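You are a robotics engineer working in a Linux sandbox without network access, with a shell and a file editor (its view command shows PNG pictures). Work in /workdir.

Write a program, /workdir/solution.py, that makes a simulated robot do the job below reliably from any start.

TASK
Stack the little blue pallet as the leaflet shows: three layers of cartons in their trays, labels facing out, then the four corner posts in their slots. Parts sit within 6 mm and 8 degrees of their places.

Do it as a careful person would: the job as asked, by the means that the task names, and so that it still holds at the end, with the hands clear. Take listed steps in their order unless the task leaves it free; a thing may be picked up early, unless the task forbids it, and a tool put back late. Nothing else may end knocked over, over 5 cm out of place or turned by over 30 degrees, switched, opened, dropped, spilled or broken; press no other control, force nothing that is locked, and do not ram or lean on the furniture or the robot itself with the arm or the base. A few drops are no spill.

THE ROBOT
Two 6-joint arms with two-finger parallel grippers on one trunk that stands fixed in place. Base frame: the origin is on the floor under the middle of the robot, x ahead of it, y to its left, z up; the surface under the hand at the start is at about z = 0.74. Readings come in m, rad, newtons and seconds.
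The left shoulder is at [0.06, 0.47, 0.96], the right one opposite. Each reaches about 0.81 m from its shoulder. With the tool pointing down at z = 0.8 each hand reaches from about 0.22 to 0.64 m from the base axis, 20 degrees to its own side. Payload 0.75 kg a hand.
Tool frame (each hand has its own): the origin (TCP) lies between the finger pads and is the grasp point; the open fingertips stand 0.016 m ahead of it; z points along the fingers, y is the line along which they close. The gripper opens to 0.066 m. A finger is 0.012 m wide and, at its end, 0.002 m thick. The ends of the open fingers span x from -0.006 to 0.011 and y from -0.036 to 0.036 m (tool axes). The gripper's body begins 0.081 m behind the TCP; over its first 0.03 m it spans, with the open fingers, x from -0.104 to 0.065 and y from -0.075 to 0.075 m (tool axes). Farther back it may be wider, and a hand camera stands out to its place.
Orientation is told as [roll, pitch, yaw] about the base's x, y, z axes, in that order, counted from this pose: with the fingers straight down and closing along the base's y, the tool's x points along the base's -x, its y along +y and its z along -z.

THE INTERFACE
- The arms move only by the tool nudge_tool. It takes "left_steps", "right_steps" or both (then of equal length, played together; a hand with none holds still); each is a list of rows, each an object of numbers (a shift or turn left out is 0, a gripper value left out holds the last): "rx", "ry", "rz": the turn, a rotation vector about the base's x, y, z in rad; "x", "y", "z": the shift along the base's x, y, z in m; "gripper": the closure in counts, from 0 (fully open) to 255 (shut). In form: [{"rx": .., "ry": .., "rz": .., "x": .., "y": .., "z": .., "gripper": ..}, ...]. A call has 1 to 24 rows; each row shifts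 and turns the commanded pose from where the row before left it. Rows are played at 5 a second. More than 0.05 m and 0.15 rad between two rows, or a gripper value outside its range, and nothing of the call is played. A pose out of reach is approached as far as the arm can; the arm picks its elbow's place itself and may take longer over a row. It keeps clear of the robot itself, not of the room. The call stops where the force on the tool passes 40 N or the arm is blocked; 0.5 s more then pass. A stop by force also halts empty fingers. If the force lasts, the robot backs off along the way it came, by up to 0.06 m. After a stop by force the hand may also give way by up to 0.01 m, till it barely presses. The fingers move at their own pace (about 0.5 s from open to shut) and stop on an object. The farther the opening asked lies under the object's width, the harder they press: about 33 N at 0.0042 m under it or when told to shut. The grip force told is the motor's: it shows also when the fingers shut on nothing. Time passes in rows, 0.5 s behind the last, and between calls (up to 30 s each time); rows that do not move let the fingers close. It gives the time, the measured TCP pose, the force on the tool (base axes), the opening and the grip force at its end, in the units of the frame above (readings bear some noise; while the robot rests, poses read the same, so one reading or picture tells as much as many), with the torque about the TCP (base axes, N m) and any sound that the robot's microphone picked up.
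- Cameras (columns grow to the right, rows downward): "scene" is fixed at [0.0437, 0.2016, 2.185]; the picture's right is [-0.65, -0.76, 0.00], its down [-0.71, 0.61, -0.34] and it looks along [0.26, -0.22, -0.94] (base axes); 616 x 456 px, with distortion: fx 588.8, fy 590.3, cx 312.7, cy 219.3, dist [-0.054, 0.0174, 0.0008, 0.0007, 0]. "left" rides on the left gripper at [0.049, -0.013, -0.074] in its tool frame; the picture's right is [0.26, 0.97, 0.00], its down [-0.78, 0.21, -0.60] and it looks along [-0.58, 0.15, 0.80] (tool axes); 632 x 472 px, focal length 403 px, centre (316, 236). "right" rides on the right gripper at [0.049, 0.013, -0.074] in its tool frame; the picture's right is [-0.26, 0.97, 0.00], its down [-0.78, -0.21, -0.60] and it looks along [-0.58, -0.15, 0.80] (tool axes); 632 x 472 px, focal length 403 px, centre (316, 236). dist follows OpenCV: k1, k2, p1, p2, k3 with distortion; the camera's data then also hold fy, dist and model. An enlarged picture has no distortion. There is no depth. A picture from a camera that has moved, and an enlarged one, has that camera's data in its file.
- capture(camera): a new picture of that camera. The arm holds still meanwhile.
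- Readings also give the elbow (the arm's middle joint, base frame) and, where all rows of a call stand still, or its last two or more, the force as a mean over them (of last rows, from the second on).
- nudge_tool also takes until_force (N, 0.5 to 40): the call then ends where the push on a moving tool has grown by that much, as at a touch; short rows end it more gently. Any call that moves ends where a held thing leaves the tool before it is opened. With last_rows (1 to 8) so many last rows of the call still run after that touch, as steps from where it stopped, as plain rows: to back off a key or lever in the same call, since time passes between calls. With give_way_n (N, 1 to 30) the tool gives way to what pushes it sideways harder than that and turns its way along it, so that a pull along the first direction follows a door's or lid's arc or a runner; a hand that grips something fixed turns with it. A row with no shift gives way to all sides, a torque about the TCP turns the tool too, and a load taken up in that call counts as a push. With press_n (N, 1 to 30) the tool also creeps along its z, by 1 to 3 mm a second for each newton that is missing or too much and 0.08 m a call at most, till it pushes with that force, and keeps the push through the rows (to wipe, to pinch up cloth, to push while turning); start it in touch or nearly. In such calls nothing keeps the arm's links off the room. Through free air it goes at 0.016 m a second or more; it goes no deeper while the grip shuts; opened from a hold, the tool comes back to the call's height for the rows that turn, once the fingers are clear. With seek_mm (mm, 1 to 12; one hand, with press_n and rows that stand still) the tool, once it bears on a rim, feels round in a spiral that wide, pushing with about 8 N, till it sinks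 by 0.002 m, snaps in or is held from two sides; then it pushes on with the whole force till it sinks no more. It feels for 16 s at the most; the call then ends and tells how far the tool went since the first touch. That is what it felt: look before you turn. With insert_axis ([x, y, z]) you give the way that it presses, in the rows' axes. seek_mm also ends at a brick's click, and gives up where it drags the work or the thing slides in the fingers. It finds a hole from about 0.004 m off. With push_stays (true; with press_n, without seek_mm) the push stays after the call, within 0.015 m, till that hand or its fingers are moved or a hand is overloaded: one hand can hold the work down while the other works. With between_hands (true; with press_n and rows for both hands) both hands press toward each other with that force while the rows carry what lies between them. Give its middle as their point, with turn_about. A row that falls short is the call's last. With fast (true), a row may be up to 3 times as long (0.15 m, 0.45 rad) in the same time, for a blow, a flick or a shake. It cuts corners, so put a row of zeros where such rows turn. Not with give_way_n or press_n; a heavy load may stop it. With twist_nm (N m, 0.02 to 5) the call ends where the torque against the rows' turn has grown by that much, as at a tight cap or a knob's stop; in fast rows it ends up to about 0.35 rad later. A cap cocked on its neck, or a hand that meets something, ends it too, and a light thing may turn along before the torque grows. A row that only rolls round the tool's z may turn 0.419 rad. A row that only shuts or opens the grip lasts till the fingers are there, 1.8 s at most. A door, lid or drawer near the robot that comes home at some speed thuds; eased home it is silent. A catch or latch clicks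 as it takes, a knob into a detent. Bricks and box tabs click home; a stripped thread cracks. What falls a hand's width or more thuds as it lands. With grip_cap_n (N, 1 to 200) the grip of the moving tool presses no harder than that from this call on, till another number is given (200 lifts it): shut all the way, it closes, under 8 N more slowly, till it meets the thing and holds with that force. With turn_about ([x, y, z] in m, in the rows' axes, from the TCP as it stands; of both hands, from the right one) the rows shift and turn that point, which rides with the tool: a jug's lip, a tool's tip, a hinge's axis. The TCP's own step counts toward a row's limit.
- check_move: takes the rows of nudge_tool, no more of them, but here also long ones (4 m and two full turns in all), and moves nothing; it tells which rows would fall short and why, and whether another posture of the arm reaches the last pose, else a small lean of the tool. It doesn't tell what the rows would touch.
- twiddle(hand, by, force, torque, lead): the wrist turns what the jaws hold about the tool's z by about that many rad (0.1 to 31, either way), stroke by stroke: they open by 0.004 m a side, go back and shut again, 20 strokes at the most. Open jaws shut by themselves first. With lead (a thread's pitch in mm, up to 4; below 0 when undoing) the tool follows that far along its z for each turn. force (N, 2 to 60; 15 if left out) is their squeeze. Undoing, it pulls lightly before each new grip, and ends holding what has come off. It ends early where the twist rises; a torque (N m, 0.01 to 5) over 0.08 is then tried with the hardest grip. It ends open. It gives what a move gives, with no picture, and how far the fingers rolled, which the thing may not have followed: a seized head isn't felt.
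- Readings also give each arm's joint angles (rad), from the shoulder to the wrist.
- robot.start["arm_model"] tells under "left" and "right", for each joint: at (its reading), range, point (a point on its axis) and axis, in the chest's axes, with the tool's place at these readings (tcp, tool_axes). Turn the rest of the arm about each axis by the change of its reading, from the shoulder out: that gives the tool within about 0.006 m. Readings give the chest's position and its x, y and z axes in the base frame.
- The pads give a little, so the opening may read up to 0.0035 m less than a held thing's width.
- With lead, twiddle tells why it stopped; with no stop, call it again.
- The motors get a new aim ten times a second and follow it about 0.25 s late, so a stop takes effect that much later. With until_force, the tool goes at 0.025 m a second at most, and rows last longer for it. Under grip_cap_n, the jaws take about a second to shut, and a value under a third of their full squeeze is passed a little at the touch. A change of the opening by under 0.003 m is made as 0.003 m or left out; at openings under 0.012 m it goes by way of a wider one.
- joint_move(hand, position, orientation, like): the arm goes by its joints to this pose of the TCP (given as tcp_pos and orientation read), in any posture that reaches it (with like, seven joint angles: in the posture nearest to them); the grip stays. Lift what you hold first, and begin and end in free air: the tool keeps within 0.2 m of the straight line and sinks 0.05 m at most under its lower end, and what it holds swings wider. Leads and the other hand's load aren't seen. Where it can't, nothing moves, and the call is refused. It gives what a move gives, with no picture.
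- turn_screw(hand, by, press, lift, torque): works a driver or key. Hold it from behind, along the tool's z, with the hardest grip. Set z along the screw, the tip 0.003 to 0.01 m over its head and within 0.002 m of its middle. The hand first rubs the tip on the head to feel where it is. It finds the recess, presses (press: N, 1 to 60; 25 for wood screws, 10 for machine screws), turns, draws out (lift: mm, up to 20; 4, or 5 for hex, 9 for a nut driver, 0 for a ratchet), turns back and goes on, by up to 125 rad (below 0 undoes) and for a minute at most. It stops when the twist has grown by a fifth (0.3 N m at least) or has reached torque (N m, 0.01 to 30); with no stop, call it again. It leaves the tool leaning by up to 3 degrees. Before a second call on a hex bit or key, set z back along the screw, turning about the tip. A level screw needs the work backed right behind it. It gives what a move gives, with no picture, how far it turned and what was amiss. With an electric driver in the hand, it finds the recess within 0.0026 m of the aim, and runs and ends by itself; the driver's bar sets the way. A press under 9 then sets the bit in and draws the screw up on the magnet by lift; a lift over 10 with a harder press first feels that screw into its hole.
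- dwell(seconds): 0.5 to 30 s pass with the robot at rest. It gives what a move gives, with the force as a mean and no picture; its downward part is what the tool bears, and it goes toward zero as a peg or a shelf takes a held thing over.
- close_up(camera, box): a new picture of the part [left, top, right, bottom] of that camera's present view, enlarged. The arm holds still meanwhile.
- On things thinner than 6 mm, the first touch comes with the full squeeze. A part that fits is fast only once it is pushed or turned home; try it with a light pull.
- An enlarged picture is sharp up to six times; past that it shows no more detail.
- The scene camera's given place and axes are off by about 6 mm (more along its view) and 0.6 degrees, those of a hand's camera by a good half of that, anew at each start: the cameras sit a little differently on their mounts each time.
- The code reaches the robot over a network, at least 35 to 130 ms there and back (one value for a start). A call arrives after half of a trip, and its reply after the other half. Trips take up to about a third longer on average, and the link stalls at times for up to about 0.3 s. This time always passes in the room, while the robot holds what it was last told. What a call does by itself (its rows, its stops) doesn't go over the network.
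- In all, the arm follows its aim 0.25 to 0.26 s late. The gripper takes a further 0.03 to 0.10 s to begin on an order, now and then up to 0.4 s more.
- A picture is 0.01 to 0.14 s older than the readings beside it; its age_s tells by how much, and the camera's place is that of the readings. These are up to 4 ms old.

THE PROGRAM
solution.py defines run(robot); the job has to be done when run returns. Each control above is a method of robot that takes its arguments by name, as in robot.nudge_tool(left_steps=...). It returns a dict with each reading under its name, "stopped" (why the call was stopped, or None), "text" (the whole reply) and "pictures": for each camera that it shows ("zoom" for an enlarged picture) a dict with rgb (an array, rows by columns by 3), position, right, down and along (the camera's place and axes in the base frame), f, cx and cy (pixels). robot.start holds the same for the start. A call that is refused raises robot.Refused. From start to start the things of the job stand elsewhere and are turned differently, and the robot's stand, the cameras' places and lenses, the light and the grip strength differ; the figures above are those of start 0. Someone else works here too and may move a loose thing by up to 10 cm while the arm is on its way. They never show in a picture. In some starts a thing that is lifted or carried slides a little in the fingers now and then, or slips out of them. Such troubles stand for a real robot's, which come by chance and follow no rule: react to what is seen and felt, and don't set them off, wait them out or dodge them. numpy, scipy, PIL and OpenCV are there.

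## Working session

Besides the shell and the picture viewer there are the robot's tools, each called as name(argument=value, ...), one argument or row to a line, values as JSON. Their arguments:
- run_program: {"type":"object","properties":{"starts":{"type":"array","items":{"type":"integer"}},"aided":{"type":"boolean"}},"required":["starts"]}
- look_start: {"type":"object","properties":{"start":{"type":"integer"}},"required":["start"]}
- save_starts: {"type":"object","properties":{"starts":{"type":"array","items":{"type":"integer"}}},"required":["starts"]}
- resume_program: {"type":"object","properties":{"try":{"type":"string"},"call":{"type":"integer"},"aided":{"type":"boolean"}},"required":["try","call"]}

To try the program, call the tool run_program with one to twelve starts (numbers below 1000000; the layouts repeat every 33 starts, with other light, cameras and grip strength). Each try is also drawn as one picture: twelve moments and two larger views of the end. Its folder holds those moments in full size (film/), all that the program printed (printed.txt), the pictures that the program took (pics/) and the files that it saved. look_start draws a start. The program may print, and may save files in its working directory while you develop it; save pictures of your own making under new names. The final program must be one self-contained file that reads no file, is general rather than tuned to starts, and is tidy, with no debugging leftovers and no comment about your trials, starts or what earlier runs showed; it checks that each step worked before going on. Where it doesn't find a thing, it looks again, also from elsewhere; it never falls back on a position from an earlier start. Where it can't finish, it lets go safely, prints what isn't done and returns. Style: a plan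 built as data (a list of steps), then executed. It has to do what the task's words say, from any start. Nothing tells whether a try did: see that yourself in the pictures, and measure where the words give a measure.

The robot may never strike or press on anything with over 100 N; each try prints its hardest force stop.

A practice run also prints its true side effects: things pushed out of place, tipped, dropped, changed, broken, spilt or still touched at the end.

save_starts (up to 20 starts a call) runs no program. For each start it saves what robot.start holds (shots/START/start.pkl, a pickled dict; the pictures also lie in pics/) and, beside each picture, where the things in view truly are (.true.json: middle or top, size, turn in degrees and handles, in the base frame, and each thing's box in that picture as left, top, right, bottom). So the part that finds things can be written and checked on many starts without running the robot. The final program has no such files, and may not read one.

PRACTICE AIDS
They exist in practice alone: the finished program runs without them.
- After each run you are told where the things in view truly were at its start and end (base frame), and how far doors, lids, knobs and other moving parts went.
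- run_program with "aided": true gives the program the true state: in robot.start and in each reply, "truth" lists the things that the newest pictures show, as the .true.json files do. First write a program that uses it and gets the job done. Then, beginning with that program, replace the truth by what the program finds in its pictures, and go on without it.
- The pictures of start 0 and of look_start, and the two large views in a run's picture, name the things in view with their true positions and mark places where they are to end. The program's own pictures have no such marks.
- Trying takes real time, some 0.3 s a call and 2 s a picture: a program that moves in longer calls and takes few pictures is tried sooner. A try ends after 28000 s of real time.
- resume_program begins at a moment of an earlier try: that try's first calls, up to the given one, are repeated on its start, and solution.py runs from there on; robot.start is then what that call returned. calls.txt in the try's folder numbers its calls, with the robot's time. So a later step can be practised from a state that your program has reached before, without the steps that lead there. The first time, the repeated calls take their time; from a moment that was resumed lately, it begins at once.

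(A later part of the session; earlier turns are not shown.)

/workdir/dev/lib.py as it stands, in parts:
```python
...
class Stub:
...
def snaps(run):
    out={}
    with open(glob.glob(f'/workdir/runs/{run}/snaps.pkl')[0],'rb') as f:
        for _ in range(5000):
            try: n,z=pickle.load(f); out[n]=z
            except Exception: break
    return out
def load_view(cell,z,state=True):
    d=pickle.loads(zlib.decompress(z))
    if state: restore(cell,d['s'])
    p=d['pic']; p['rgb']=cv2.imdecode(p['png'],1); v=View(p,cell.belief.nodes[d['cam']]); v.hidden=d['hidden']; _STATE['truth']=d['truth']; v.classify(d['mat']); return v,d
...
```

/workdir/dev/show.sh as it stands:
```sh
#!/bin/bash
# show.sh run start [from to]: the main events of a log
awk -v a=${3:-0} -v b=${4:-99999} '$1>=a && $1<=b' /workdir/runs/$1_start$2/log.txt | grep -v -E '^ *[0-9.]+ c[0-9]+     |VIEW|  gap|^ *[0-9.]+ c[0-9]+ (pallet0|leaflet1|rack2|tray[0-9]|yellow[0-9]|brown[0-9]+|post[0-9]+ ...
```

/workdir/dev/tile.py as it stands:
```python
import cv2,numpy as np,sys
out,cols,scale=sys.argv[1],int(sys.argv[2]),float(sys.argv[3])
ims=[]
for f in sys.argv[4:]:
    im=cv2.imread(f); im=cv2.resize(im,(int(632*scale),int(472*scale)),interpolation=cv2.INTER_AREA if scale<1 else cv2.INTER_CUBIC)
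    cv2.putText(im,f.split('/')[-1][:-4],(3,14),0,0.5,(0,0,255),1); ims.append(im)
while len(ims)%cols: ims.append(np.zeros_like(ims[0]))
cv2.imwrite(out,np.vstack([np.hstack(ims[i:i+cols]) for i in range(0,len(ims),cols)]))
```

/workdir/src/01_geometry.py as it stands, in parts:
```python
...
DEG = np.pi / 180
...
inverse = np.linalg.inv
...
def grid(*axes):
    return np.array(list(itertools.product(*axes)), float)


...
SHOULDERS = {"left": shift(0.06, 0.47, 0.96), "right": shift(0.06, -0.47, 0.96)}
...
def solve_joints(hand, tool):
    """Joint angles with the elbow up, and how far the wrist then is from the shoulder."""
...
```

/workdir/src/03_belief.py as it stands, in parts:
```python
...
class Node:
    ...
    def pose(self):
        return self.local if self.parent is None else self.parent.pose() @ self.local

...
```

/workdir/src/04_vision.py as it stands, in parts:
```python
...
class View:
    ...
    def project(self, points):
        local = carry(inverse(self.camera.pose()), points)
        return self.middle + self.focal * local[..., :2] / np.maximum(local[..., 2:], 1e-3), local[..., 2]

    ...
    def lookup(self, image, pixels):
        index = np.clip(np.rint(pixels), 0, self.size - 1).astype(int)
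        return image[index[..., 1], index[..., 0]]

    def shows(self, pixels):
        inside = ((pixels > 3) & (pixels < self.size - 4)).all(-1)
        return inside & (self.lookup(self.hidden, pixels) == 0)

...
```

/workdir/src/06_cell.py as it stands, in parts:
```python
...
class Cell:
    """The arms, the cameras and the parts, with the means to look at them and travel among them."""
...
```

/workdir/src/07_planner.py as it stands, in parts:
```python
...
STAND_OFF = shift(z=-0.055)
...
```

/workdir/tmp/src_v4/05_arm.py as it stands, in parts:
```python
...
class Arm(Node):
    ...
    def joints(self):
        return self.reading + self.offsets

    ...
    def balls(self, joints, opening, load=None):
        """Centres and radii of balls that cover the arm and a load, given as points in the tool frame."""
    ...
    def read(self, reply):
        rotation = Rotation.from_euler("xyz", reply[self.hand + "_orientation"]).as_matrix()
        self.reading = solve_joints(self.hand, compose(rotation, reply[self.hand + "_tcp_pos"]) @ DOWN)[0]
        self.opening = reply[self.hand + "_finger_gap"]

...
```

View /workdir/runs/024_start751/film.png

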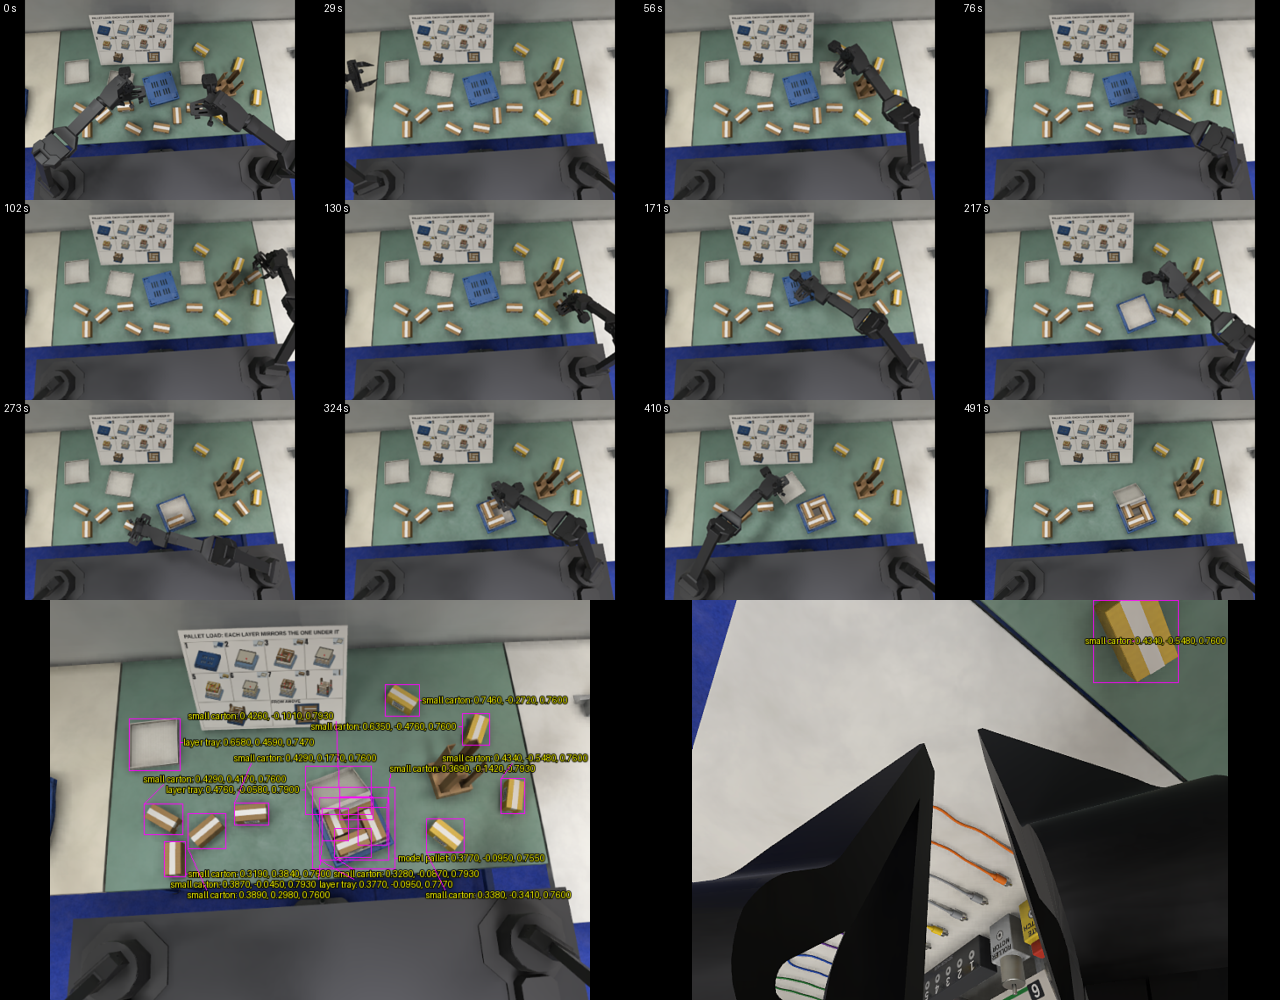

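```bash
cd /workdir && awk '$1>=414 && $1<=440' runs/024_start751/log.txt | grep -E 'VIEW|tray5|PICK|gap|SETB' | cut -c1-150; awk '$1>=692 && $1<=716' runs/024_start576/log.txt | grep -E 'VIEW|tray4|PICK|gap|SETB' | cut -c1-150; awk '$1>=769 && $1<=795' runs/024_start820/log.txt | grep -E 'VIEW|tray5|PICK|gap|SETB' | cut -c1-150; diff <(cat tmp/src_v4/07_planner.py) src/07_planner.py | head -80
```

```text
 414.2 c212 VIEW 67 cam left
 414.2 c212     tray5     ok sh 1.00 su 1.00 L 219 chi  0.1 [-0.19  0.32  0.    0.   -0.    0.39]
 414.2 c212   released tray5 [-0.18 -0.43 -0.    0.   -0.    0.49]
 414.2 c213 VIEW 68 cam scene
 414.2 c213     tray5     ok sh 0.83 su 0.71 L 642 chi  0.2 [ 0.29 -0.06 -0.01 -0.06  0.02  0.03]
 414.2 c213 PICK right tray5 [0.53 0.04] tilt 24 
 425.5 c216 VIEW 69 cam right
 425.5 c216     tray5     ok sh 1.00 su 1.00 L 276 chi  0.1 [-0.06  0.17 -0.06  0.01  0.01 -0.05]
 433.1 c221   gap 1.8
 437.8 c223 VIEW 70 cam right
 437.8 c223     tray5     ok sh 0.92 su 0.65 L 108 chi  0.7 [-0.33 -0.37  0.18  0.04 -0.25  0.17]
 437.8 c223 SETBACK the tray has slid too far in the fingers
 439.3 c224 SETBACK no hand can take the part
 692.1 c376 VIEW 111 cam left
 692.1 c376     tray4     ok sh 1.00 su 1.00 L 199 chi  0.6 [-0.38 -1.22 -0.1  -0.03 -0.03  0.03]
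 692.1 c376   released tray4 [ 0.92 -0.42 -0.03 -0.02 -0.03  0.24]
 692.1 c377 VIEW 112 cam scene
 692.1 c377     tray4     ok sh 0.89 su 0.83 L 734 chi  0.7 [ 0.37  0.29  0.08  0.04 -0.05  0.07]
 692.1 c377 PICK right tray4 [0.51 0.07] tilt 24 
 704.0 c381 VIEW 113 cam right
 704.0 c381     tray4     ok sh 0.89 su 0.38 L 307 chi  2.3 [ 0.04  0.51 -0.51 -0.08  0.22 -0.09]
 710.5 c385   gap 2.0
 714.6 c387 VIEW 114 cam right
 714.6 c387     tray4     NO sh 0.44 su 0.12 L  72 chi  0.1 [-0.09  0.04 -0.05  0.12  0.01  0.17]
 714.6 c387 SETBACK the tray has slid too far in the fingers
 716.0 c388 SETBACK no hand can take the part
 769.2 c417 VIEW 120 cam left
 769.2 c417     tray5     ok sh 1.00 su 1.00 L 204 chi  2.0 [ 0.07 -2.35 -0.04 -0.03 -0.03  0.09]
 769.2 c417   released tray5 [-0.59 -2.9  -0.03 -0.02 -0.02  0.14]
 769.2 c418 VIEW 121 cam scene
 769.2 c418     tray5     ok sh 0.87 su 0.74 L 579 chi  0.1 [-0.04 -0.16  0.02  0.02 -0.01 -0.1 ]
 769.2 c418 PICK right tray5 [0.56 0.02] tilt 24 
 781.0 c421 VIEW 122 cam right
 781.0 c421     tray5     ok sh 1.00 su 1.00 L 280 chi  3.5 [-0.35  0.55 -0.7   0.12  0.15 -0.06]
 789.1 c426   gap 2.0
 792.9 c428 VIEW 123 cam right
 792.9 c428     tray5     NO sh 0.51 su 0.06 L  73 chi  0.5 [-0.7  -0.09  0.13  0.05  0.06  0.4 ]
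 792.9 c428 SETBACK the tray has slid too far in the fingers
 794.4 c429 SETBACK no hand can take the part
9a10
> DRAG_PRESS = 12 * MM
86c87
<     def pick_ups(self, arm, body, rough, extra=()):
---
>     def pick_ups(self, arm, body, rough):
89c90
<         costs = self.costs(arm, body, body.pose(), grasps, extra) + [grasp.cost for grasp in grasps]
---
>         costs = self.costs(arm, body, body.pose(), grasps) + [grasp.cost for grasp in grasps]
92,93c93,95
<     def best_move(self, arm, body, pick_ups, targets, extra=()):
<         moves = []
---
>     def direct(self, body, targets):
>         """The building arm's best move straight to one of some equivalent poses, or None."""
>         pick_ups, moves = self.pick_ups(self.builder, body, False), []
95c97
<             costs = self.costs(arm, body, target, [grasp for _, grasp in pick_ups], extra)
---
>             costs = self.costs(self.builder, body, target, [grasp for _, grasp in pick_ups])
97c99
<             moves.append(Move(costs.min(), arm, body, pick_ups[costs.argmin()][1], target))
---
>             moves.append(Move(costs.min(), self.builder, body, pick_ups[costs.argmin()][1], target))
100,104d101
<     def direct(self, body, targets):
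<         """The best move straight to one of some equivalent poses, or None."""
<         return cheapest([self.best_move(arm, body, self.pick_ups(arm, body, False), targets)
<                          for arm in self.cell.arms.values()])
< 
109c106
<     def free_spots(self, body):
---
>     def free_spots(self, body, keep_clear):
115c112,114
<         room = Obstacles(self.cell.scene([body]) + self.reserved(), table=False).clearance(points, limit=0.04)
---
>         taken = Obstacles(self.cell.scene([body]) + self.reserved() + list(keep_clear), table=False)
>         wanted = 0.1 if body.kind == "post" else 0.04
>         room = taken.clearance(points, limit=wanted)
117c116
<         cost = 25 * np.maximum(beyond, 0) + 2 * apart(spots, body.pose()) + 40 * (0.04 - room)
---
>         cost = 25 * np.maximum(beyond, 0) + 2 * apart(spots, body.pose()) + 40 * (wanted - room)
121c120
<     def stop_over(self, body, targets=(), holder=None):
---
>     def stop_over(self, body, targets=(), holder=None, keep_clear=()):
123c122
<         spots, costs = self.free_spots(body)
---
>         spots, costs = self.free_spots(body, keep_clear)
158a158,166
>     def make_room(self, body):
>         """The best move that takes a loose neighbour out of the hand's way to a body, or None."""
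>         toward = (SHOULDERS[self.cell.nearer_arm(body).hand] - body.pose())[:2, 3]
>         lane = [shift(*distance * toward / norm(toward)) @ flattened(body.pose()) for distance in (0.08, 0, 0.16)]
>         near = [other for other in self.cell.present([body, *self.cell.load()])
>                 if other.kind in HANDLING and apart(other.pose(), lane[0]) < 0.17]
>         near.sort(key=lambda other: apart(other.pose(), lane[0]) - 0.5 * other.centre()[Z])
>         return first(self.stop_over(other, keep_clear=[(TOWER, pose) for pose in lane]) for other in near)
> 
195c203
<         """The best way to draw a body to a goal with the fingertips pressed on its top, or None."""
---
>         """The best way to draw a body to a goal with the finger pads pressed on its top, or None."""
200c208
<             spots, opening = np.outer((0.02, 0, 0.04, 0.06), ahead), 0.05
---
>             spots, opening = np.outer((0.03, 0.01, 0.045, 0.06), ahead), 0.05
202c210
<             spots, opening = grid((0, -0.024, 0.024), (0, -0.005, 0.005)) @ start[:3, :2].T, 0.0
---
>             spots, opening = grid((0, -0.015, 0.015, -0.028, 0.028), (0, -0.008, 0.008)) @ start[:3, :2].T, 0.0
205,206c213,214
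<         angles = grid(np.arange(0, 61, 5), (0, -10, 10, -20, 20, -30, 30, -45, 45)) * DEG
<         costs = (30 * norm(spots - spots[0], axis=1)[:, None] + np.abs(angles).sum(1)).ravel()
---
>         angles = grid(np.arange(0, 36, 5), (0, -10, 10, -20, 20, -30, 30, -45, 45)) * DEG
```

```bash
cd /workdir && W=150 dev/show.sh 024 631 280 | head -40; awk '$1>=330 && $1<=375' runs/024_start631/log.txt | cut -c1-130 | head -70
```

```text
 290.2 c145   released brown11 [ 0.27  0.87  0.06 -0.12  0.07  0.24]
 293.8 c147   stack tray4[ 0.3 -0.2  0.1] brown17[24.3 42.2  0.1] brown11[ 42.8 -22.9   0.4]
 293.8 c147 STEP carton 3 of layer 1
 293.8 c148 PICK left brown15 [0.37 0.17] tilt 0 
 315.4 c155 SETDOWN [0.33 0.1 ]
 331.4 c163   released brown15 [ 0.3  -0.22  0.04  0.01  0.01  0.03]
 331.4 c164 PICK right brown15 [0.33 0.09] tilt 24 
 352.8 c173 SETBACK the fingers do not get round the brown
 358.3 c176   stack tray4[ 0.4 -0.2  0.1] brown17[24.4 42.2  0.1] brown11[ 42.9 -22.9   0.4]
 358.3 c177 PICK right brown15 [0.33 0.09] tilt 24 
 368.1 c183 SETBACK the fingers do not get round the brown
 375.0 c187   stack tray4[ 0.4 -0.2  0.1] brown17[24.4 42.2  0.2] brown11[ 42.9 -22.9   0.5]
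 375.0 c188 PICK right brown15 [0.33 0.09] tilt 24 
 385.6 c194 SETBACK the fingers do not get round the brown
 392.6 c198   stack tray4[ 0.4 -0.2  0.1] brown17[24.5 42.2  0.2] brown11[ 42.9 -22.9   0.5]
 392.6 c199 PICK right brown15 [0.33 0.09] tilt 24 
 403.7 c205 SETBACK the fingers do not get round the brown
 408.7 c208   stack tray4[ 0.4 -0.2  0.2] brown17[24.5 42.2  0.2] brown11[ 42.9 -22.9   0.5]
 408.7 c209 PICK right brown15 [0.33 0.08] tilt 24 
 417.3 c215 SETBACK the fingers do not get round the brown
 422.4 c218   stack tray4[ 0.4 -0.2  0.2] brown17[24.5 42.2  0.2] brown11[ 42.9 -22.9   0.5]
 422.4 c219 PICK right brown15 [0.33 0.08] tilt 24 
 431.2 c225 SETBACK the fingers do not get round the brown
 436.3 c228   stack tray4[ 0.4 -0.2  0.2] brown17[24.5 42.2  0.2] brown11[ 42.9 -22.9   0.5]
 436.3 c229 PICK right brown15 [0.33 0.08] tilt 24 
 445.6 c235 SETBACK the fingers do not get round the brown
 450.8 c238   stack tray4[ 0.4 -0.2  0.2] brown17[24.5 42.2  0.2] brown11[ 42.9 -22.9   0.5]
 450.8 c239 PICK right brown15 [0.33 0.08] tilt 24 
 459.6 c245 SETBACK the fingers do not get round the brown
 469.4 c248 SUMMARY t0.8 b1.7 b0.2 - - - - - - - - - - - - - - - -
 331.4 c163 VIEW 52 cam left
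 331.4 c163     brown15   ok sh 1.00 su 1.00 L 325 chi  0.3 [ 1.13 -0.03  0.18  0.    0.01  0.13]
 331.4 c163     pallet0   ok sh 1.00 su 1.00 L  86 chi  0.1 [-0.1  -0.02  0.11  0.01 -0.    0.02]
 331.4 c163   released brown15 [ 0.3  -0.22  0.04  0.01  0.01  0.03]
 331.4 c164 VIEW 53 cam scene
 331.4 c164     pallet0   ok sh 0.80 su 0.69 L 582 chi  0.2 [-0.07 -0.09  0.06  0.01 -0.   -0.01]
 331.4 c164     brown16   ok sh 0.86 su 0.77 L 506 chi  0.0 [-0.01  0.02 -0.02  0.01 -0.    0.  ]
 331.4 c164     brown10   ok sh 0.96 su 0.80 L 506 chi  0.0 [ 0.    0.   -0.02 -0.   -0.   -0.01]
 331.4 c164     brown13   ok sh 0.87 su 0.79 L 549 chi  0.0 [-0.01  0.02 -0.02 -0.01 -0.   -0.01]
 331.4 c164     tray5     ok sh 1.00 su 1.00 L 1128 chi  0.1 [ 0.    0.07  0.02 -0.01  0.    0.  ]
 331.4 c164     brown17   ok sh 0.92 su 0.87 L 253 chi  0.0 [ 0.03 -0.03 -0.01  0.02  0.    0.  ]
 331.4 c164     tray3     ok sh 0.84 su 0.79 L 1128 chi  0.1 [ 0.04  0.02  0.04 -0.02  0.01  0.04]
 331.4 c164     tray4     ok sh 0.93 su 0.86 L 664 chi  0.1 [ 0.06  0.05 -0.03 -0.02 -0.01 -0.02]
 331.4 c164     brown14   ok sh 1.00 su 1.00 L 549 chi  0.1 [-0.04 -0.03 -0.04  0.02 -0.01  0.01]
 331.4 c164     leaflet1  ok sh 1.00 su 1.00 L 1311 chi  0.0 [-0.05  0.03  0.01  0.   -0.02 -0.01]
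 331.4 c164     brown12   ok sh 1.00 su 1.00 L 629 chi  0.0 [ 0.02 -0.   -0.01 -0.01  0.01 -0.  ]
 331.4 c164     post19    ok sh 0.85 su 0.84 L 354 chi  0.0 [-0.    0.   -0.   -0.02 -0.01 -0.01]
 331.4 c164     post18    ok sh 0.88 su 0.66 L 524 chi  0.0 [ 0.02  0.    0.01 -0.01  0.   -0.04]
 331.4 c164     post20    ok sh 0.83 su 0.68 L 592 chi  0.1 [ 0.06  0.04  0.01 -0.03  0.01 -0.02]
 331.4 c164     post21    ok sh 1.00 su 1.00 L 388 chi  0.0 [ 0.04 -0.02  0.01 -0.03  0.01 -0.03]
 331.4 c164     yellow8   ok sh 0.89 su 0.87 L 629 chi  0.0 [ 0.02 -0.02 -0.03 -0.    0.01  0.  ]
 331.4 c164     yellow7   ok sh 0.89 su 0.88 L 629 chi  0.0 [-0.02  0.01 -0.03  0.   -0.01  0.01]
 331.4 c164     rack2     ok sh 1.00 su 1.00 L 490 chi  0.0 [-0.03  0.01 -0.   -0.    0.    0.01]
 331.4 c164     yellow6   ok sh 0.87 su 0.76 L 629 chi  0.0 [ 0.    0.03 -0.01  0.   -0.   -0.01]
 331.4 c164     yellow9   ok sh 1.00 su 1.00 L 545 chi  0.0 [-0.    0.   -0.    0.   -0.02 -0.02]
 331.4 c164 PICK right brown15 [0.33 0.09] tilt 24 
 347.6 c169 VIEW 54 cam right
 347.6 c169     brown15   ok sh 0.99 su 0.94 L 271 chi  0.9 [-0.51 -0.14  0.08  0.02 -0.04  0.01]
 352.8 c173 SETBACK the fingers do not get round the brown
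 358.3 c176 VIEW 55 cam right
 358.3 c176     pallet0   ok sh 0.83 su 0.63 L 454 chi  0.3 [ 0.18  0.03  0.18 -0.04 -0.01  0.04]
 358.3 c176     brown17   ok sh 0.82 su 0.35 L 662 chi  0.1 [-0.01 -0.03 -0.06  0.03  0.01  0.01]
 358.3 c176     brown11   ok sh 1.00 su 1.00 L 468 chi  0.2 [-0.03 -0.03 -0.11  0.03 -0.04  0.01]
 358.3 c176     tray4     ok sh 0.81 su 0.46 L 641 chi  0.8 [-0.04 -0.13 -0.18  0.06 -0.   -0.03]
 358.3 c176     brown15   ok sh 0.85 su 0.53 L 605 chi  9.9 [ 0.7  -0.52 -0.5   0.02 -0.25  0.32]
 358.3 c176     brown12   ok sh 0.88 su 0.54 L 577 chi  0.9 [-0.05  0.07 -0.3   0.02  0.   -0.  ]
 358.3 c176     brown13   ok sh 1.00 su 1.00 L 330 chi  0.2 [-0.01  0.06  0.12  0.01 -0.   -0.01]
 358.3 c176     leaflet1  ok sh 1.00 su 1.00 L 320 chi  5.4 [ 0.13  0.07  0.73  0.06 -0.03 -0.02]
 358.3 c176   stack tray4[ 0.4 -0.2  0.1] brown17[24.4 42.2  0.1] brown11[ 42.9 -22.9   0.4]
 358.3 c177 VIEW 56 cam scene
 358.3 c177     pallet0   ok sh 0.79 su 0.67 L 750 chi  0.1 [-0.   -0.06  0.03 -0.01  0.02 -0.03]
 358.3 c177     brown16   ok sh 0.90 su 0.77 L 506 chi  0.0 [ 0.02  0.01 -0.01  0.01  0.01 -0.  ]
 358.3 c177     brown10   ok sh 0.96 su 0.80 L 506 chi  0.0 [ 0.    0.   -0.01 -0.   -0.   -0.01]
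 358.3 c177     brown13   ok sh 0.87 su 0.79 L 549 chi  0.0 [-0.01  0.01 -0.02 -0.01 -0.01 -0.01]
 358.3 c177     brown15   ok sh 1.00 su 1.00 L 549 chi  1.4 [-0.09 -0.31  0.12  0.04  0.02  0.05]
 358.3 c177     tray5     ok sh 1.00 su 1.00 L 1128 chi  0.1 [ 0.01  0.06  0.02 -0.01  0.    0.01]
 358.3 c177     brown17   ok sh 0.88 su 0.83 L 506 chi  0.1 [ 0.05 -0.   -0.03  0.02  0.01  0.01]
 358.3 c177     tray3     ok sh 0.86 su 0.82 L 1128 chi  0.1 [ 0.    0.    0.03 -0.01 -0.01  0.03]
 358.3 c177     brown11   ok sh 1.00 su 1.00 L 423 chi  0.0 [ 0.01  0.04  0.01 -0.01 -0.01 -0.01]
 358.3 c177     tray4     ok sh 0.81 su 0.76 L 989 chi  0.1 [ 0.02  0.07 -0.02 -0.01  0.    0.01]
 358.3 c177     brown14   ok sh 1.00 su 1.00 L 549 chi  0.1 [-0.04 -0.02 -0.03  0.01 -0.01  0.  ]
 358.3 c177     leaflet1  ok sh 1.00 su 1.00 L 1311 chi  0.0 [-0.05  0.02  0.01  0.01 -0.02 -0.  ]
 358.3 c177     brown12   ok sh 1.00 su 1.00 L 629 chi  0.0 [ 0.02 -0.   -0.01 -0.01  0.01 -0.  ]
 358.3 c177     post19    ok sh 0.85 su 0.84 L 354 chi  0.0 [-0.   -0.    0.   -0.01 -0.   -0.  ]
 358.3 c177     post18    ok sh 0.88 su 0.66 L 524 chi  0.0 [ 0.02  0.    0.   -0.01 -0.   -0.04]
 358.3 c177     post20    ok sh 0.73 su 0.54 L 592 chi  0.1 [ 0.05  0.03  0.01 -0.02 -0.   -0.01]
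 358.3 c177     post21    ok sh 1.00 su 1.00 L 388 chi  0.0 [ 0.03 -0.02  0.01 -0.03  0.01 -0.03]
 358.3 c177     yellow8   ok sh 0.93 su 0.88 L 629 chi  0.0 [ 0.01 -0.03 -0.03 -0.    0.   -0.  ]
 358.3 c177     yellow7   ok sh 0.93 su 0.88 L 629 chi  0.0 [-0.02 -0.04  0.01  0.01 -0.01  0.02]
 358.3 c177     rack2     ok sh 1.00 su 1.00 L 490 chi  0.0 [-0.03  0.   -0.   -0.    0.    0.01]
 358.3 c177     yellow6   ok sh 0.87 su 0.76 L 629 chi  0.0 [ 0.    0.03 -0.01 -0.   -0.   -0.01]
 358.3 c177     yellow9   ok sh 1.00 su 1.00 L 545 chi  0.0 [-0.01  0.   -0.    0.   -0.02 -0.02]
 358.3 c177 PICK right brown15 [0.33 0.09] tilt 24 
 362.5 c179 VIEW 57 cam right
 362.5 c179     brown15   NO sh 0.14 su 0.01 L 294 chi  0.1 [ 0.12 -0.06 -0.04  0.01  0.01  0.02]
 362.5 c179     brown15   NO sh 0.15 su 0.01 L 294 chi  0.2 [ 0.13 -0.08 -0.05  0.01  0.01  0.01]
 362.5 c179     brown15   ok sh 0.99 su 0.97 L 291 chi  0.8 [ 0.46 -1.8   0.29  0.03  0.04  2.31]
 368.1 c183 SETBACK the fingers do not get round the brown
 375.0 c187 VIEW 58 cam right
 375.0 c187     pallet0   ok sh 0.84 su 0.64 L 446 chi  0.8 [ 0.1  -0.26  0.27 -0.07  0.01  0.02]
```

```bash
cd /workdir && W=150 dev/show.sh 024 462 660 | head -50; echo; W=150 dev/show.sh 024 770 1380 | head -50; echo; W=150 dev/show.sh 024 501 840 | head -70
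```

```text
 687.9 c376   released yellow9 [-0.4  -0.54  0.01 -0.19 -0.03  0.04]
 692.5 c378   stack tray3[ 1.7 -0.2  0. ] yellow6[-21.9  43.1  -0.4] yellow9[ 24.5 -43.7   0. ] yellow7[-41.8 -24.    0.1]
 692.5 c378 STEP carton 4 of layer 2
 692.5 c379 DRAG right yellow8 [ 758.24 -383.84] [-139.07   50.62] tilt 35
 712.9 c387 LOSE yellow8
 712.9 c387 SETBACK the yellow did not follow the hand
 718.4 c390   stack tray3[ 1.8 -0.2  0. ] yellow6[-21.8  43.1  -0.5] yellow9[ 24.6 -43.7   0.1] yellow7[-41.8 -24.    0.1]
 718.4 c391 SEARCH ['yellow8']
 760.1 c407 ADOPT yellow8 False [ 0.7  -0.35]
 813.4 c435 ADOPT yellow8 False [ 0.7  -0.35]
 846.0 c452 SEARCHED ['yellow8']
 846.0 c452 SETBACK no hand can take the part
 857.8 c457   stack tray3[ 1.7 -0.1  0. ] yellow6[-21.9  43.1  -0.5] yellow7[-42. -24.  -0.] yellow9[ 24.5 -43.7   0.1]
 857.8 c458 SETBACK no hand can take the part
 866.4 c462   stack tray3[ 1.6 -0.1  0.1] yellow6[-21.9  43.1  -0.4] yellow7[-42. -24.  -0.] yellow9[ 24.5 -43.7   0.1]
 866.4 c463 SETBACK no hand can take the part
 871.9 c465   stack tray3[ 1.7 -0.1  0.1] yellow6[-21.9  43.1  -0.4] yellow7[-42. -24.  -0.] yellow9[ 24.5 -43.7   0.1]
 871.9 c466 SETBACK no hand can take the part
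 876.1 c468   stack tray3[ 1.7 -0.1  0.1] yellow6[-21.9  43.   -0.4] yellow7[-41.9 -24.    0. ] yellow9[ 24.5 -43.7   0.1]
 876.1 c469 SETBACK no hand can take the part
 884.2 c473   stack tray3[ 1.7 -0.1  0.1] yellow6[-21.8  43.   -0.4] yellow7[-41.9 -24.    0. ] yellow9[ 24.5 -43.7   0. ]
 884.2 c474 SETBACK no hand can take the part
 893.4 c478   stack tray3[ 1.7 -0.1  0.1] yellow6[-21.8  43.   -0.4] yellow7[-42. -24.   0.] yellow9[ 24.5 -43.7   0. ]
 893.4 c479 SETBACK no hand can take the part
 901.0 c480 SUMMARY t0.9 b0.4 b1.6 b2.3 b2.3 t1.7 y1.2 y1.4 y1.6 - - - - - - - - - -

1381.5 c783 ADOPT rack2 False [ 0.49 -0.21]
1442.0 c818 SEARCHED ['rack2', 'post21']
1442.0 c818 SETBACK no hand can take the part
1449.8 c821 ADOPT rack2 True [ 0.51 -0.25]
1457.7 c825   stack tray5[0.6 0.7 0.3] brown14[23.7 43.6  0.6] brown16[-42.1  22.8   0.6] brown17[-22.1 -42.8   0.5] brown10[ 44.5 -22.2   0.4]
1457.7 c826 SETBACK no hand can take the part
1470.0 c832   stack tray5[0.6 0.7 0.3] brown14[23.7 43.6  0.6] brown16[-42.1  22.8   0.6] brown10[ 44.5 -22.1   0.4] brown17[-22.1 -42.8   0.5]
1470.0 c833 SETBACK no hand can take the part
1485.1 c841   stack tray5[0.6 0.7 0.3] brown14[23.6 43.7  0.6] brown16[-42.1  22.8   0.6] brown17[-22.1 -42.8   0.5] brown10[ 44.5 -22.1   0.4]
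1485.1 c842 SETBACK no hand can take the part
1491.8 c846   stack tray5[0.6 0.7 0.3] brown14[23.7 43.7  0.6] brown16[-42.   22.8   0.6] brown17[-22.1 -42.8   0.5] brown10[ 44.6 -22.1   0.4]
1491.8 c847 SETBACK no hand can take the part
1502.7 c853   stack tray5[0.6 0.7 0.3] brown14[23.7 43.7  0.6] brown16[-42.1  22.8   0.6] brown17[-22.1 -42.8   0.5] brown10[ 44.6 -22.1   0.4]
1502.7 c854 SETBACK no hand can take the part
1514.9 c860   stack tray5[0.7 0.7 0.3] brown14[23.7 43.7  0.6] brown16[-42.1  22.8   0.6] brown17[-22.1 -42.8   0.5] brown10[ 44.6 -22.1   0.4]
1514.9 c861 SETBACK no hand can take the part
1518.2 c863   stack tray5[0.7 0.7 0.3] brown14[23.7 43.7  0.6] brown16[-42.1  22.8   0.6] brown17[-22.1 -42.8   0.5] brown10[ 44.6 -22.1   0.4]
1518.2 c864 SETBACK no hand can take the part
1523.1 c865 SUMMARY t0.6 b2.1 b2.1 b0.9 b1.6 t1.0 y3.4 y3.4 y0.9 y2.0 t1.0 b1.0 b1.8 b1.1 b1.2 p2.6 p2.8 p2.5 -

 842.0 c403 SETDOWN [0.3  0.02]
 853.3 c411   released brown15 [-0.56 -0.65  0.03 -0.   -0.01  0.13]
 853.3 c412 PICK right brown15 [0.3  0.02] tilt 0 
 896.0 c435   released brown15 [ 0.19 -0.49  0.01  0.09  0.17  0.49]
 898.9 c437   stack tray5[0.5 0.1 0.3] brown10[24.1 45.4  0.5] brown13[ 44.  -22.8   0.7] brown14[-20.6 -43.8   0.6] brown15[-42.3  23.1   0.7]
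 898.9 c437 STEP tray 2
 898.9 c438 PICK left tray3 [0.59 0.23] tilt 0 
 921.4 c445 SETDOWN [0.36 0.07]
 932.3 c452   released tray3 [-2.29 -1.82 -0.   -0.    0.   -0.3 ]
 932.3 c453 PICK right tray3 [0.35 0.07] tilt 0 
 966.2 c471   released tray3 [   0.41   -0.      0.      0.07    0.15 -179.64]
 968.9 c473   stack tray3[-0.4  0.1  0.3]
 968.9 c473 STEP carton 1 of layer 2
 968.9 c474 PICK right yellow7 [ 0.46 -0.31] tilt 0 
1000.3 c490   released yellow7 [ 0.27  0.19  0.05  0.04  0.04 -0.02]
1003.0 c492   stack tray3[-0.3  0.2  0.3] yellow7[-23.9  42.6   0.3]
1003.0 c492 STEP carton 2 of layer 2
1003.0 c493 PICK right yellow8 [ 0.36 -0.5 ] tilt 0 
1036.9 c511   released yellow8 [-0.54 -0.07  0.11  0.    0.06  0.16]
1040.8 c513   stack tray3[-0.4  0.4  0.3] yellow7[-24.1  42.9   0.4] yellow8[-43.4 -23.8   0.5]
1040.8 c513 STEP carton 3 of layer 2
1040.8 c514 PICK right post18 [ 0.62 -0.29] tilt 12 ROUGH
1056.1 c520 SETDOWN [ 0.53 -0.48]
1071.1 c529   released post18 [ 0.45 -2.54  0.57 -0.22 -0.02  0.19]
1071.1 c530 PICK right post21 [ 0.64 -0.35] tilt 12 ROUGH
1083.7 c536 SETDOWN [ 0.43 -0.4 ]
1098.8 c545   released post21 [ 2.54  5.57  1.36  1.41 -0.17  1.36]
1098.8 c546 PICK right post19 [ 0.57 -0.3 ] tilt 12 
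1114.1 c553 SETDOWN [ 0.41 -0.53]
1132.9 c563   released post19 [ 6.54 -0.39  1.25 -0.31 -1.5   0.7 ]
1132.9 c564 PICK right yellow6 [ 0.76 -0.23] tilt 41 ROUGH
1147.1 c570 SETBACK the fingers do not get round the yellow
1157.5 c576   stack tray3[-0.5  0.5  0.3] yellow8[-43.7 -23.6   0.5] yellow7[-24.2  43.1   0.3]
1157.5 c577 PICK right yellow6 [ 0.76 -0.23] tilt 41 ROUGH
1165.5 c579 SETBACK the yellow has to be taken in another way
1174.6 c584   stack tray3[-0.5  0.6  0.3] yellow7[-24.3  43.1   0.3] yellow8[-43.7 -23.6   0.5]
1174.6 c585 PICK right post20 [ 0.58 -0.36] tilt 12 
1187.5 c591 SETDOWN [ 0.33 -0.33]
1204.7 c601 SUMMARY t0.5 b2.9 b1.1 b2.8 b0.7 t0.8 y1.3 y0.9 - - - - - - - - - - -
1204.7 c601 Traceback (most recent call last):
```

```bash
cd /workdir && ls runs/024_start631 | head -8; sed -n 165,176p runs/024_start631/calls.txt | cut -c1-600; python dev/tile.py tmp/t.png 2 0.7 runs/024_start631/v054.jpg runs/024_start631/v055.jpg runs/024_start631/v057.jpg runs/024_start631/v056.jpg
```

```text
calls.txt
film
film.png
keep.pkl
log.txt
pics
printed.txt
snaps.pkl
165 336.1 s nudge_tool
166 339.9 s nudge_tool
167 343.9 s nudge_tool
168 347.6 s nudge_tool
169 347.7 s capture
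170 349.8 s nudge_tool
171 351.3 s nudge_tool
172 352.1 s nudge_tool
173 352.8 s nudge_tool
174 354.8 s nudge_tool
175 358.3 s nudge_tool
176 358.3 s capture
```

View /workdir/tmp/t.png

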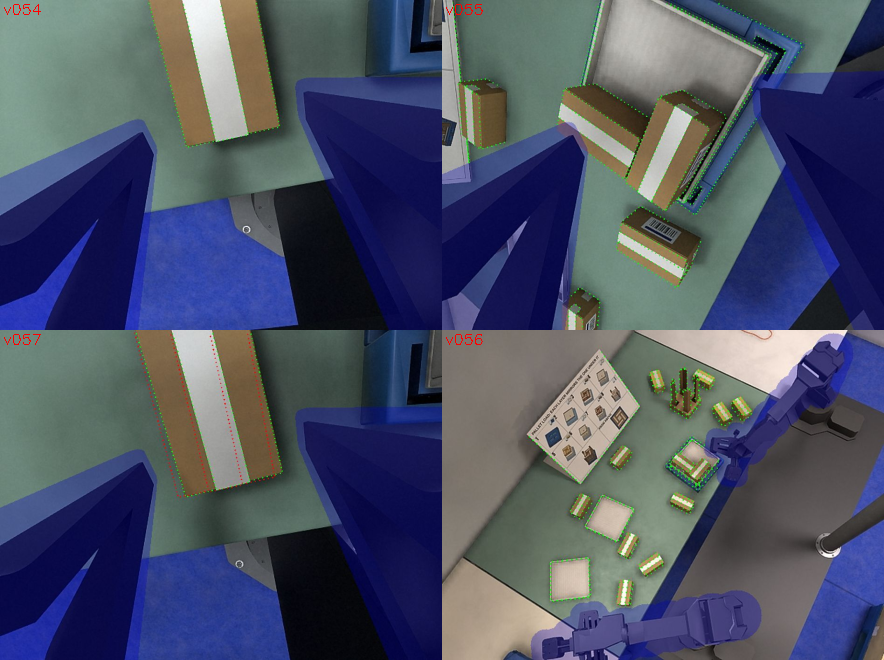

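```bash
cd /workdir && cat dev/exp_far.py | head -40; python - <<'E'
exec(open('/workdir/dev/lib.py').read())
S=snaps('024_start631'); cell=Cell(Stub(631)); _STATE['cell']=cell
v,d=load_view(cell,S[54]); a=cell.arms['right']; b=cell.bodies[15]
print('joints',a.joints()/DEG,'offsets',a.offsets/DEG,'lag',a.extra_lag/DEG)
print(a.pose()); print(b.pose())
tool=a.pose()@inverse(STAND_OFF); j,span=solve_joints('right',SHOULDERS['right']@inverse(a.parent.local)@tool); print(j/DEG,span)
c,r=a.balls(j,0.057); print(c.min(0),c.max(0))
E
```

```text
def _snap(run,n):
    with open(f'/workdir/runs/{run}/snaps.pkl','rb') as f:
        for _ in range(3000):
            k,z=_pk.load(f)
            if k==n: return _pk.loads(_zl.decompress(z))['s']
def resumed(robot,run,n,start):
    st=_pk.load(open(f'/workdir/shots/{start%33}/start.pkl','rb')); robot.start=st
    cell=Cell(robot); restore(cell,_snap(run,n)); return cell
def body(robot):
    cell=resumed(robot,'019_start33',88,33)
    P=Planner(cell); H=Handler(cell,P); arm=cell.arms['left']
    b=min([b for b in cell.present() if b.kind=='brown'],key=lambda b:norm(b.centre()[:2]-[.462,.217]))
    def F(): 
        r=robot.dwell(seconds=.5); arm.read(r); return np.array(r['left_force'])
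    way=1
    for kind,t in (('tilt',50),('tilt',40),('tilt',30),('tilt',20),('rev',40),('rev',25),('skew',45),('skew',55),('hook',50),('tilt',45),('tilt',35),('tilt',25),('tilt',10)):
        p=b.pose(); out=p[:3,3]-SHOULDERS['left'][:3,3]; out=p[:3,1]*np.sign(p[:3,1]@out); yaw=np.arctan2(out[1],out[0]); top=p[:3,3]+[0,0,.04]; over=12; op=0.
        if kind=='tilt': T=fingers_at(top-.003*out+[0,0,.005*np.sin(t*DEG)],yaw,t*DEG)
        if kind=='rev': T=fingers_at(top+.004*out+[0,0,.009*np.sin(t*DEG)],yaw+np.pi,-t*DEG)
        if kind=='skew':
            op=.036; T=fingers_at(top-.010*out,yaw+QUARTER,0,-t*DEG)
            if T[:3,2]@out<0: T=fingers_at(top-.010*out,yaw+QUARTER,0,t*DEG)
            T=T@shift(y=-op/2*np.sign(T[2,1]))
        if kind=='hook': T=fingers_at(top+.034*out+[0,0,.000],yaw,t*DEG); over=9
        w=1 if kind in('skew','hook') else way
        tools=shift(*np.outer(-.016*w*out,np.linspace(0,1,3)))@T
        j,ok=arm.solve(np.concatenate([tools,raised(tools[:1],.03)]),.603)
        room=cell.obstacles([b]).clearance(*arm.balls(j,op)).min()
        if not ok.all() or room<.003: print(kind,t,'not possible',ok,room,j[0]); continue
        cell.travel(arm,arm.reach(raised(tools[0],.03)),.05); cell.look(arm,b); c0=truth_of(b)
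        arm.glide(raised(tools[0],0.012),opening=op); f0=F()
        arm.follow(arm.solve(np.array([raised(tools[0],0.004),raised(tools[0],-over*MM)]))[0],CAREFUL,free=False); z0=(arm.pose()-tools[0])[2,3]; f1=F()
        arm.follow(arm.solve(raised(tools,-over*MM))[0],0.012,free=False); moved=(arm.pose()-tools[0])[:3,3]; f2=F()
        arm.rise(.04); arm.grip(.06); arm.photograph(); c1=truth_of(b); got=-(np.array(c1[0])-c0[0])@out/MM
        print(kind,t,'z0 %.1f'%(z0/MM),'hand %.1f z %.1f'%(-moved@out/MM,moved[2]/MM),'thing %.1f'%got,'yaw',c1[1]-c0[1],'Fz',f1[2],f2[2])
        if abs(got)>5: way=-np.sign(got)
        b.attach(None,flattened(shift(*(np.array(c1[0])-c0[0]))@b.pose()),doubt(3,.3,.15,8))
def run(robot): devrun(robot,body,400)
joints [ 75.48  59.45  41.86 -23.72  73.55 -98.94] offsets [ 0.56  0.71 -0.04 -1.66 -0.89 -2.21] lag [[ 0.08 -0.01 -0.61  0.16  0.48 -0.07]
 [ 0.02  0.21 -0.08  0.05  0.39  0.03]]
[[ 0.91  0.    0.41  0.29]
 [ 0.   -1.    0.    0.09]
 [ 0.41 -0.   -0.91  0.82]
 [ 0.    0.    0.    1.  ]]
[[ 1.   -0.    0.    0.33]
 [ 0.    1.   -0.    0.09]
 [-0.    0.    1.    0.74]
 [ 0.    0.    0.    1.  ]]
[ 73.42  66.16  38.29 -23.99  69.86 -99.55] 0.5890384123388979
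[ 0.06 -0.47  0.76] [0.32 0.16 1.08]
```

```bash
cd /workdir && python - <<'E'
exec(open('/workdir/dev/lib.py').read())
S=snaps('024_start631'); cell=Cell(Stub(631)); _STATE['cell']=cell
ims=[]
for n in (56,55,54,1):
    v,d=load_view(cell,S[n]); im=cv2.resize(np.clip((v.rgb/255.)**.6*255,0,255).astype(np.uint8)[:,:,::-1],(632,472)).copy(); sc=np.array([632,472])/v.size
    for z,col in ((.833,(0,0,255)),(.74,(0,255,0))):
        for x in (.1,.15,.2,.25):
            P=grid((x,),np.linspace(-.6,.6,121),(z,)); px,dp=v.project(P)
            for p,dd in zip(px,dp):
                if dd>0.02 and np.abs(p).max()<2000: cv2.circle(im,tuple((p*sc).astype(int).tolist()),1,col,-1)
    ims.append(im)
cv2.imwrite('tmp/t.png',np.vstack([np.hstack(ims[:2]),np.hstack(ims[2:])]))
E
```

```text
(no output)
```

View /workdir/tmp/t.png

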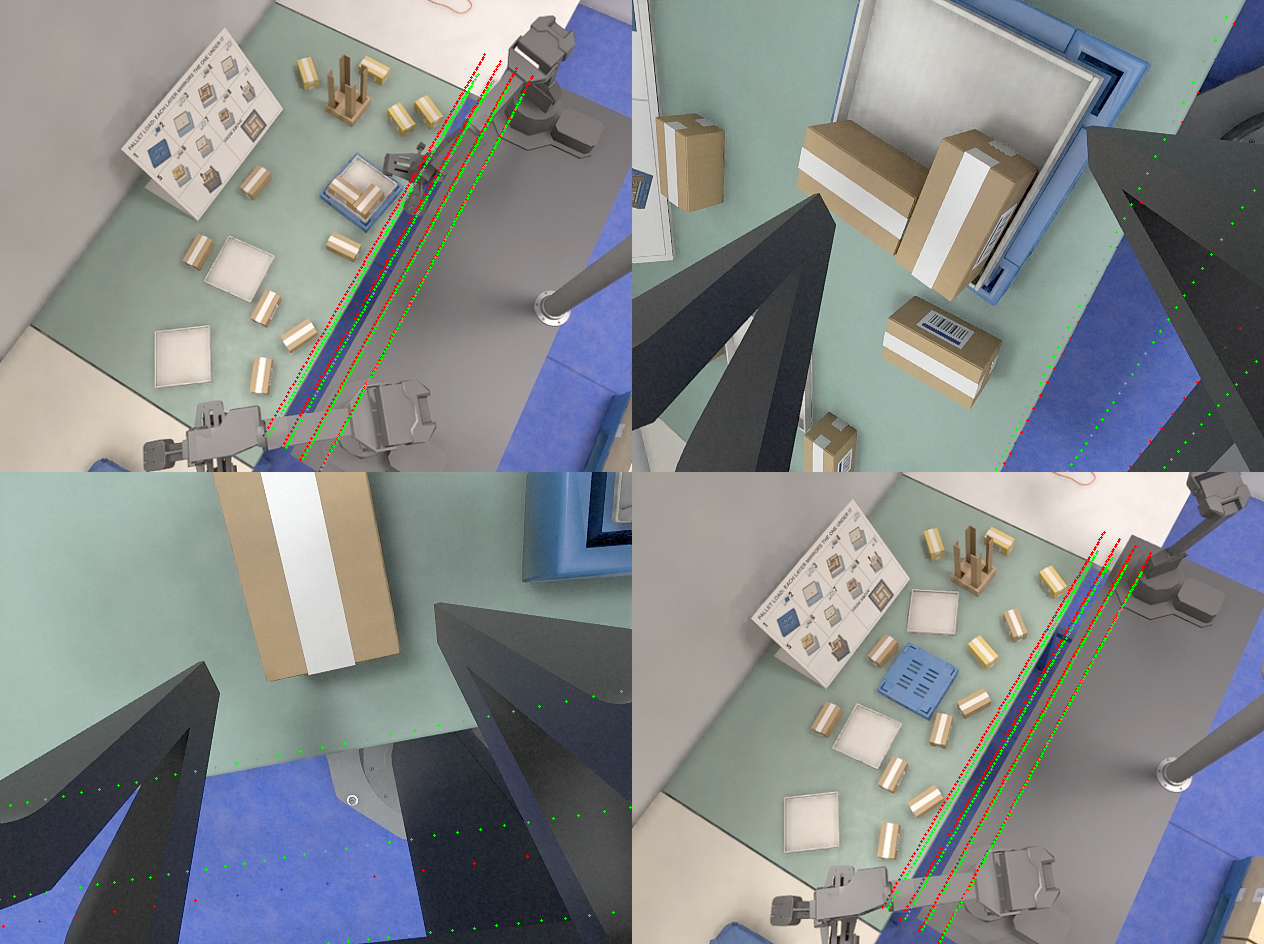

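```bash
cd /workdir && python - <<'E'
exec(open('/workdir/dev/lib.py').read())
cell=Cell(Stub(631)); _STATE['cell']=cell
rows=[]
for run in ('024_start631','024_start545'):
  S=snaps(run)
  for n in list(S)[20:140]:
    v,d=load_view(cell,S[n]); eye=v.camera.pose()[:3,3]
    if d['cam'] not in(3,7) and n%10: continue
    # scan the plane z=.8 for the blue floor -> grey platform transition
    xs=np.arange(.25,.08,-.0005); hit=[]
    for y in np.arange(-.3,.3,.02):
        px,dp=v.project(grid(xs,(y,),(.8,)))
        ok=v.shows(px)&(dp>.03)
        c=v.lookup(v.rgb,px).astype(float); blue=(c[:,2]>1.5*c[:,0]+8)&ok; grey=(np.abs(c[:,2]-c[:,0])<.25*c[:,0]+5)&ok
        k=[i for i in range(10,len(xs)-30) if blue[i-10:i].all() and grey[i+4:i+30].all() and not blue[i]]
        if k: hit.append(xs[k[0]])
    if len(hit)>3 and np.std(hit)<.002: rows.append((run[-3:],np.median(hit),(eye[0]-np.median(hit))/(eye[2]-.8),eye[2]))
for r in rows: print(r[0],np.round(r[1:],3))
for s in('631','545'):
    A=np.array([r[1:] for r in rows if r[0]==s]); 
    if len(A)>2: p=np.polyfit(A[:,1],A[:,0],1); print(s,'x',p[1],'z',.8-p[0])
E
```

```text
631 [0.2  0.82 1.03]
631 [ 0.18 -0.08  2.22]
545 [0.22 1.76 0.9 ]
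545 [0.19 0.84 1.03]
545 [0.21 1.46 0.94]
545 [0.19 0.72 0.99]
545 [0.2  1.24 1.  ]
545 [0.18 0.62 0.95]
545 [0.19 0.64 0.96]
545 [0.18 0.62 1.01]
545 [0.2  1.17 1.04]
545 x 0.16797004390074285 z 0.7722167093881894
```

```bash
cd /workdir && W=150 dev/show.sh 024 770 1060 1390 | grep -v ' stack ' | head -60; for s in 545 678 714 828 596; do echo == $s; W=150 dev/show.sh 024 $s | grep -E -B1 'SETBACK|LOSE|STOPPED' | grep -v ' stack '| head -20; done
```

```text
1081.2 c601   released brown16 [ 0.62  0.52  0.21  0.09 -0.09 -0.1 ]
1085.2 c603 STEP post 1
1085.2 c604 PICK right post19 [ 0.53 -0.33] tilt 12 
1116.6 c621   released post19 [ 0.13  0.39  1.09  0.01  0.12 -0.03]
1119.4 c623 STEP post 2
1119.4 c624 PICK right post20 [ 0.52 -0.39] tilt 12 
1154.2 c648   released post20 [ 0.34  0.41  1.11  0.29 -0.    0.09]
1167.7 c656 STEP post 3
1167.7 c657 PICK right post21 [ 0.58 -0.39] tilt 12 
1177.8 c662 LOSE post21
1177.8 c662 SETBACK the post is not where it should be
1181.5 c665 SEARCH ['post21']
1288.1 c727 SEARCHED ['post21']
1288.1 c727 PICK right post18 [ 0.59 -0.57] tilt 12 
1319.2 c745   released post18 [ 0.01  0.16  0.73  0.05 -0.03  0.51]
1329.6 c751 LOSE rack2
1332.5 c753 STEP post 4
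1332.5 c754 SEARCH ['rack2', 'post21']
1343.3 c760 ADOPT rack2 False [ 0.5  -0.22]
1343.3 c762 ADOPT rack2 False [ 0.5  -0.22]
1352.4 c766 ADOPT rack2 False [ 0.5  -0.22]
1352.4 c768 ADOPT rack2 False [ 0.5  -0.22]
1381.5 c783 ADOPT rack2 False [ 0.49 -0.21]
== 545
 579.7 c310 PICK right tray5 [0.53 0.04] tilt 24 
 600.7 c319 STOPPED stopped in row 9 (right hand): the held thing left the tool; the commanded pose is now the measured one clock: 600.7
 600.7 c319 SETBACK the right arm was stopped: stopped in row 9 (right hand): the held thing left the tool; the commanded pose is now the measured one
 601.6 c320 LOSE tray5
--
 622.0 c333 PICK right tray5 [0.5  0.01] tilt 12 
 637.9 c339 SETBACK the fingers do not get round the tray
 645.4 c344 LOSE tray5
--
1397.2 c791 PICK right post18 [ 0.55 -0.27] tilt 12 
1407.8 c797 SETBACK the right arm finds no clear way
== 678
 211.4 c94 PICK right brown12 [ 0.34 -0.05] tilt 0 
 227.0 c99 LOSE brown12
 227.0 c99 ADOPT brown12 True [0.36 0.02]
 227.0 c99 LOSE brown12
 227.0 c99 SETBACK the brown is not where it should be
--
 884.6 c466 SETDOWN [ 0.61 -0.45]
 910.5 c479 LOSE yellow6
 910.5 c479 ADOPT yellow6 True [ 0.62 -0.47]
 910.5 c479 LOSE yellow6
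 910.5 c479 SETBACK the yellow is not where it should be
== 714
 306.2 c169 SETDOWN [0.3  0.05]
 306.2 c169 SETBACK a pose is out of the left arm's reach
--
 367.9 c206 PICK left brown15 [0.35 0.21] tilt 0 
 384.3 c210 STOPPED stopped in row 5 (left hand): the force on the tool passed its limit at 54 N (the readings are from after the stop); the commanded
 384.3 c210 SETBACK the left arm was stopped: stopped in row 5 (left hand): the force on the tool passed its limit at 54 N (the readings are from afte
== 828
 324.7 c161 PICK right brown17 [ 0.36 -0.58] tilt 0 
 339.3 c168 STOPPED stopped in row 6 (right hand): the held thing left the tool; the commanded pose is now the measured one clock: 339.3
 339.3 c168 SETBACK the right arm was stopped: stopped in row 6 (right hand): the held thing left the tool; the commanded pose is now the measured one
 339.3 c168 LOSE brown17
--
 873.8 c469 PICK right brown10 [0.3  0.07] tilt 12 
 892.0 c476 STOPPED stopped in row 7 (right hand): the held thing left the tool; the commanded pose is now the measured one clock: 892.0
 892.0 c476 SETBACK the right arm was stopped: stopped in row 7 (right hand): the held thing left the tool; the commanded pose is now the measured one
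 892.0 c476 LOSE brown10
== 596
```

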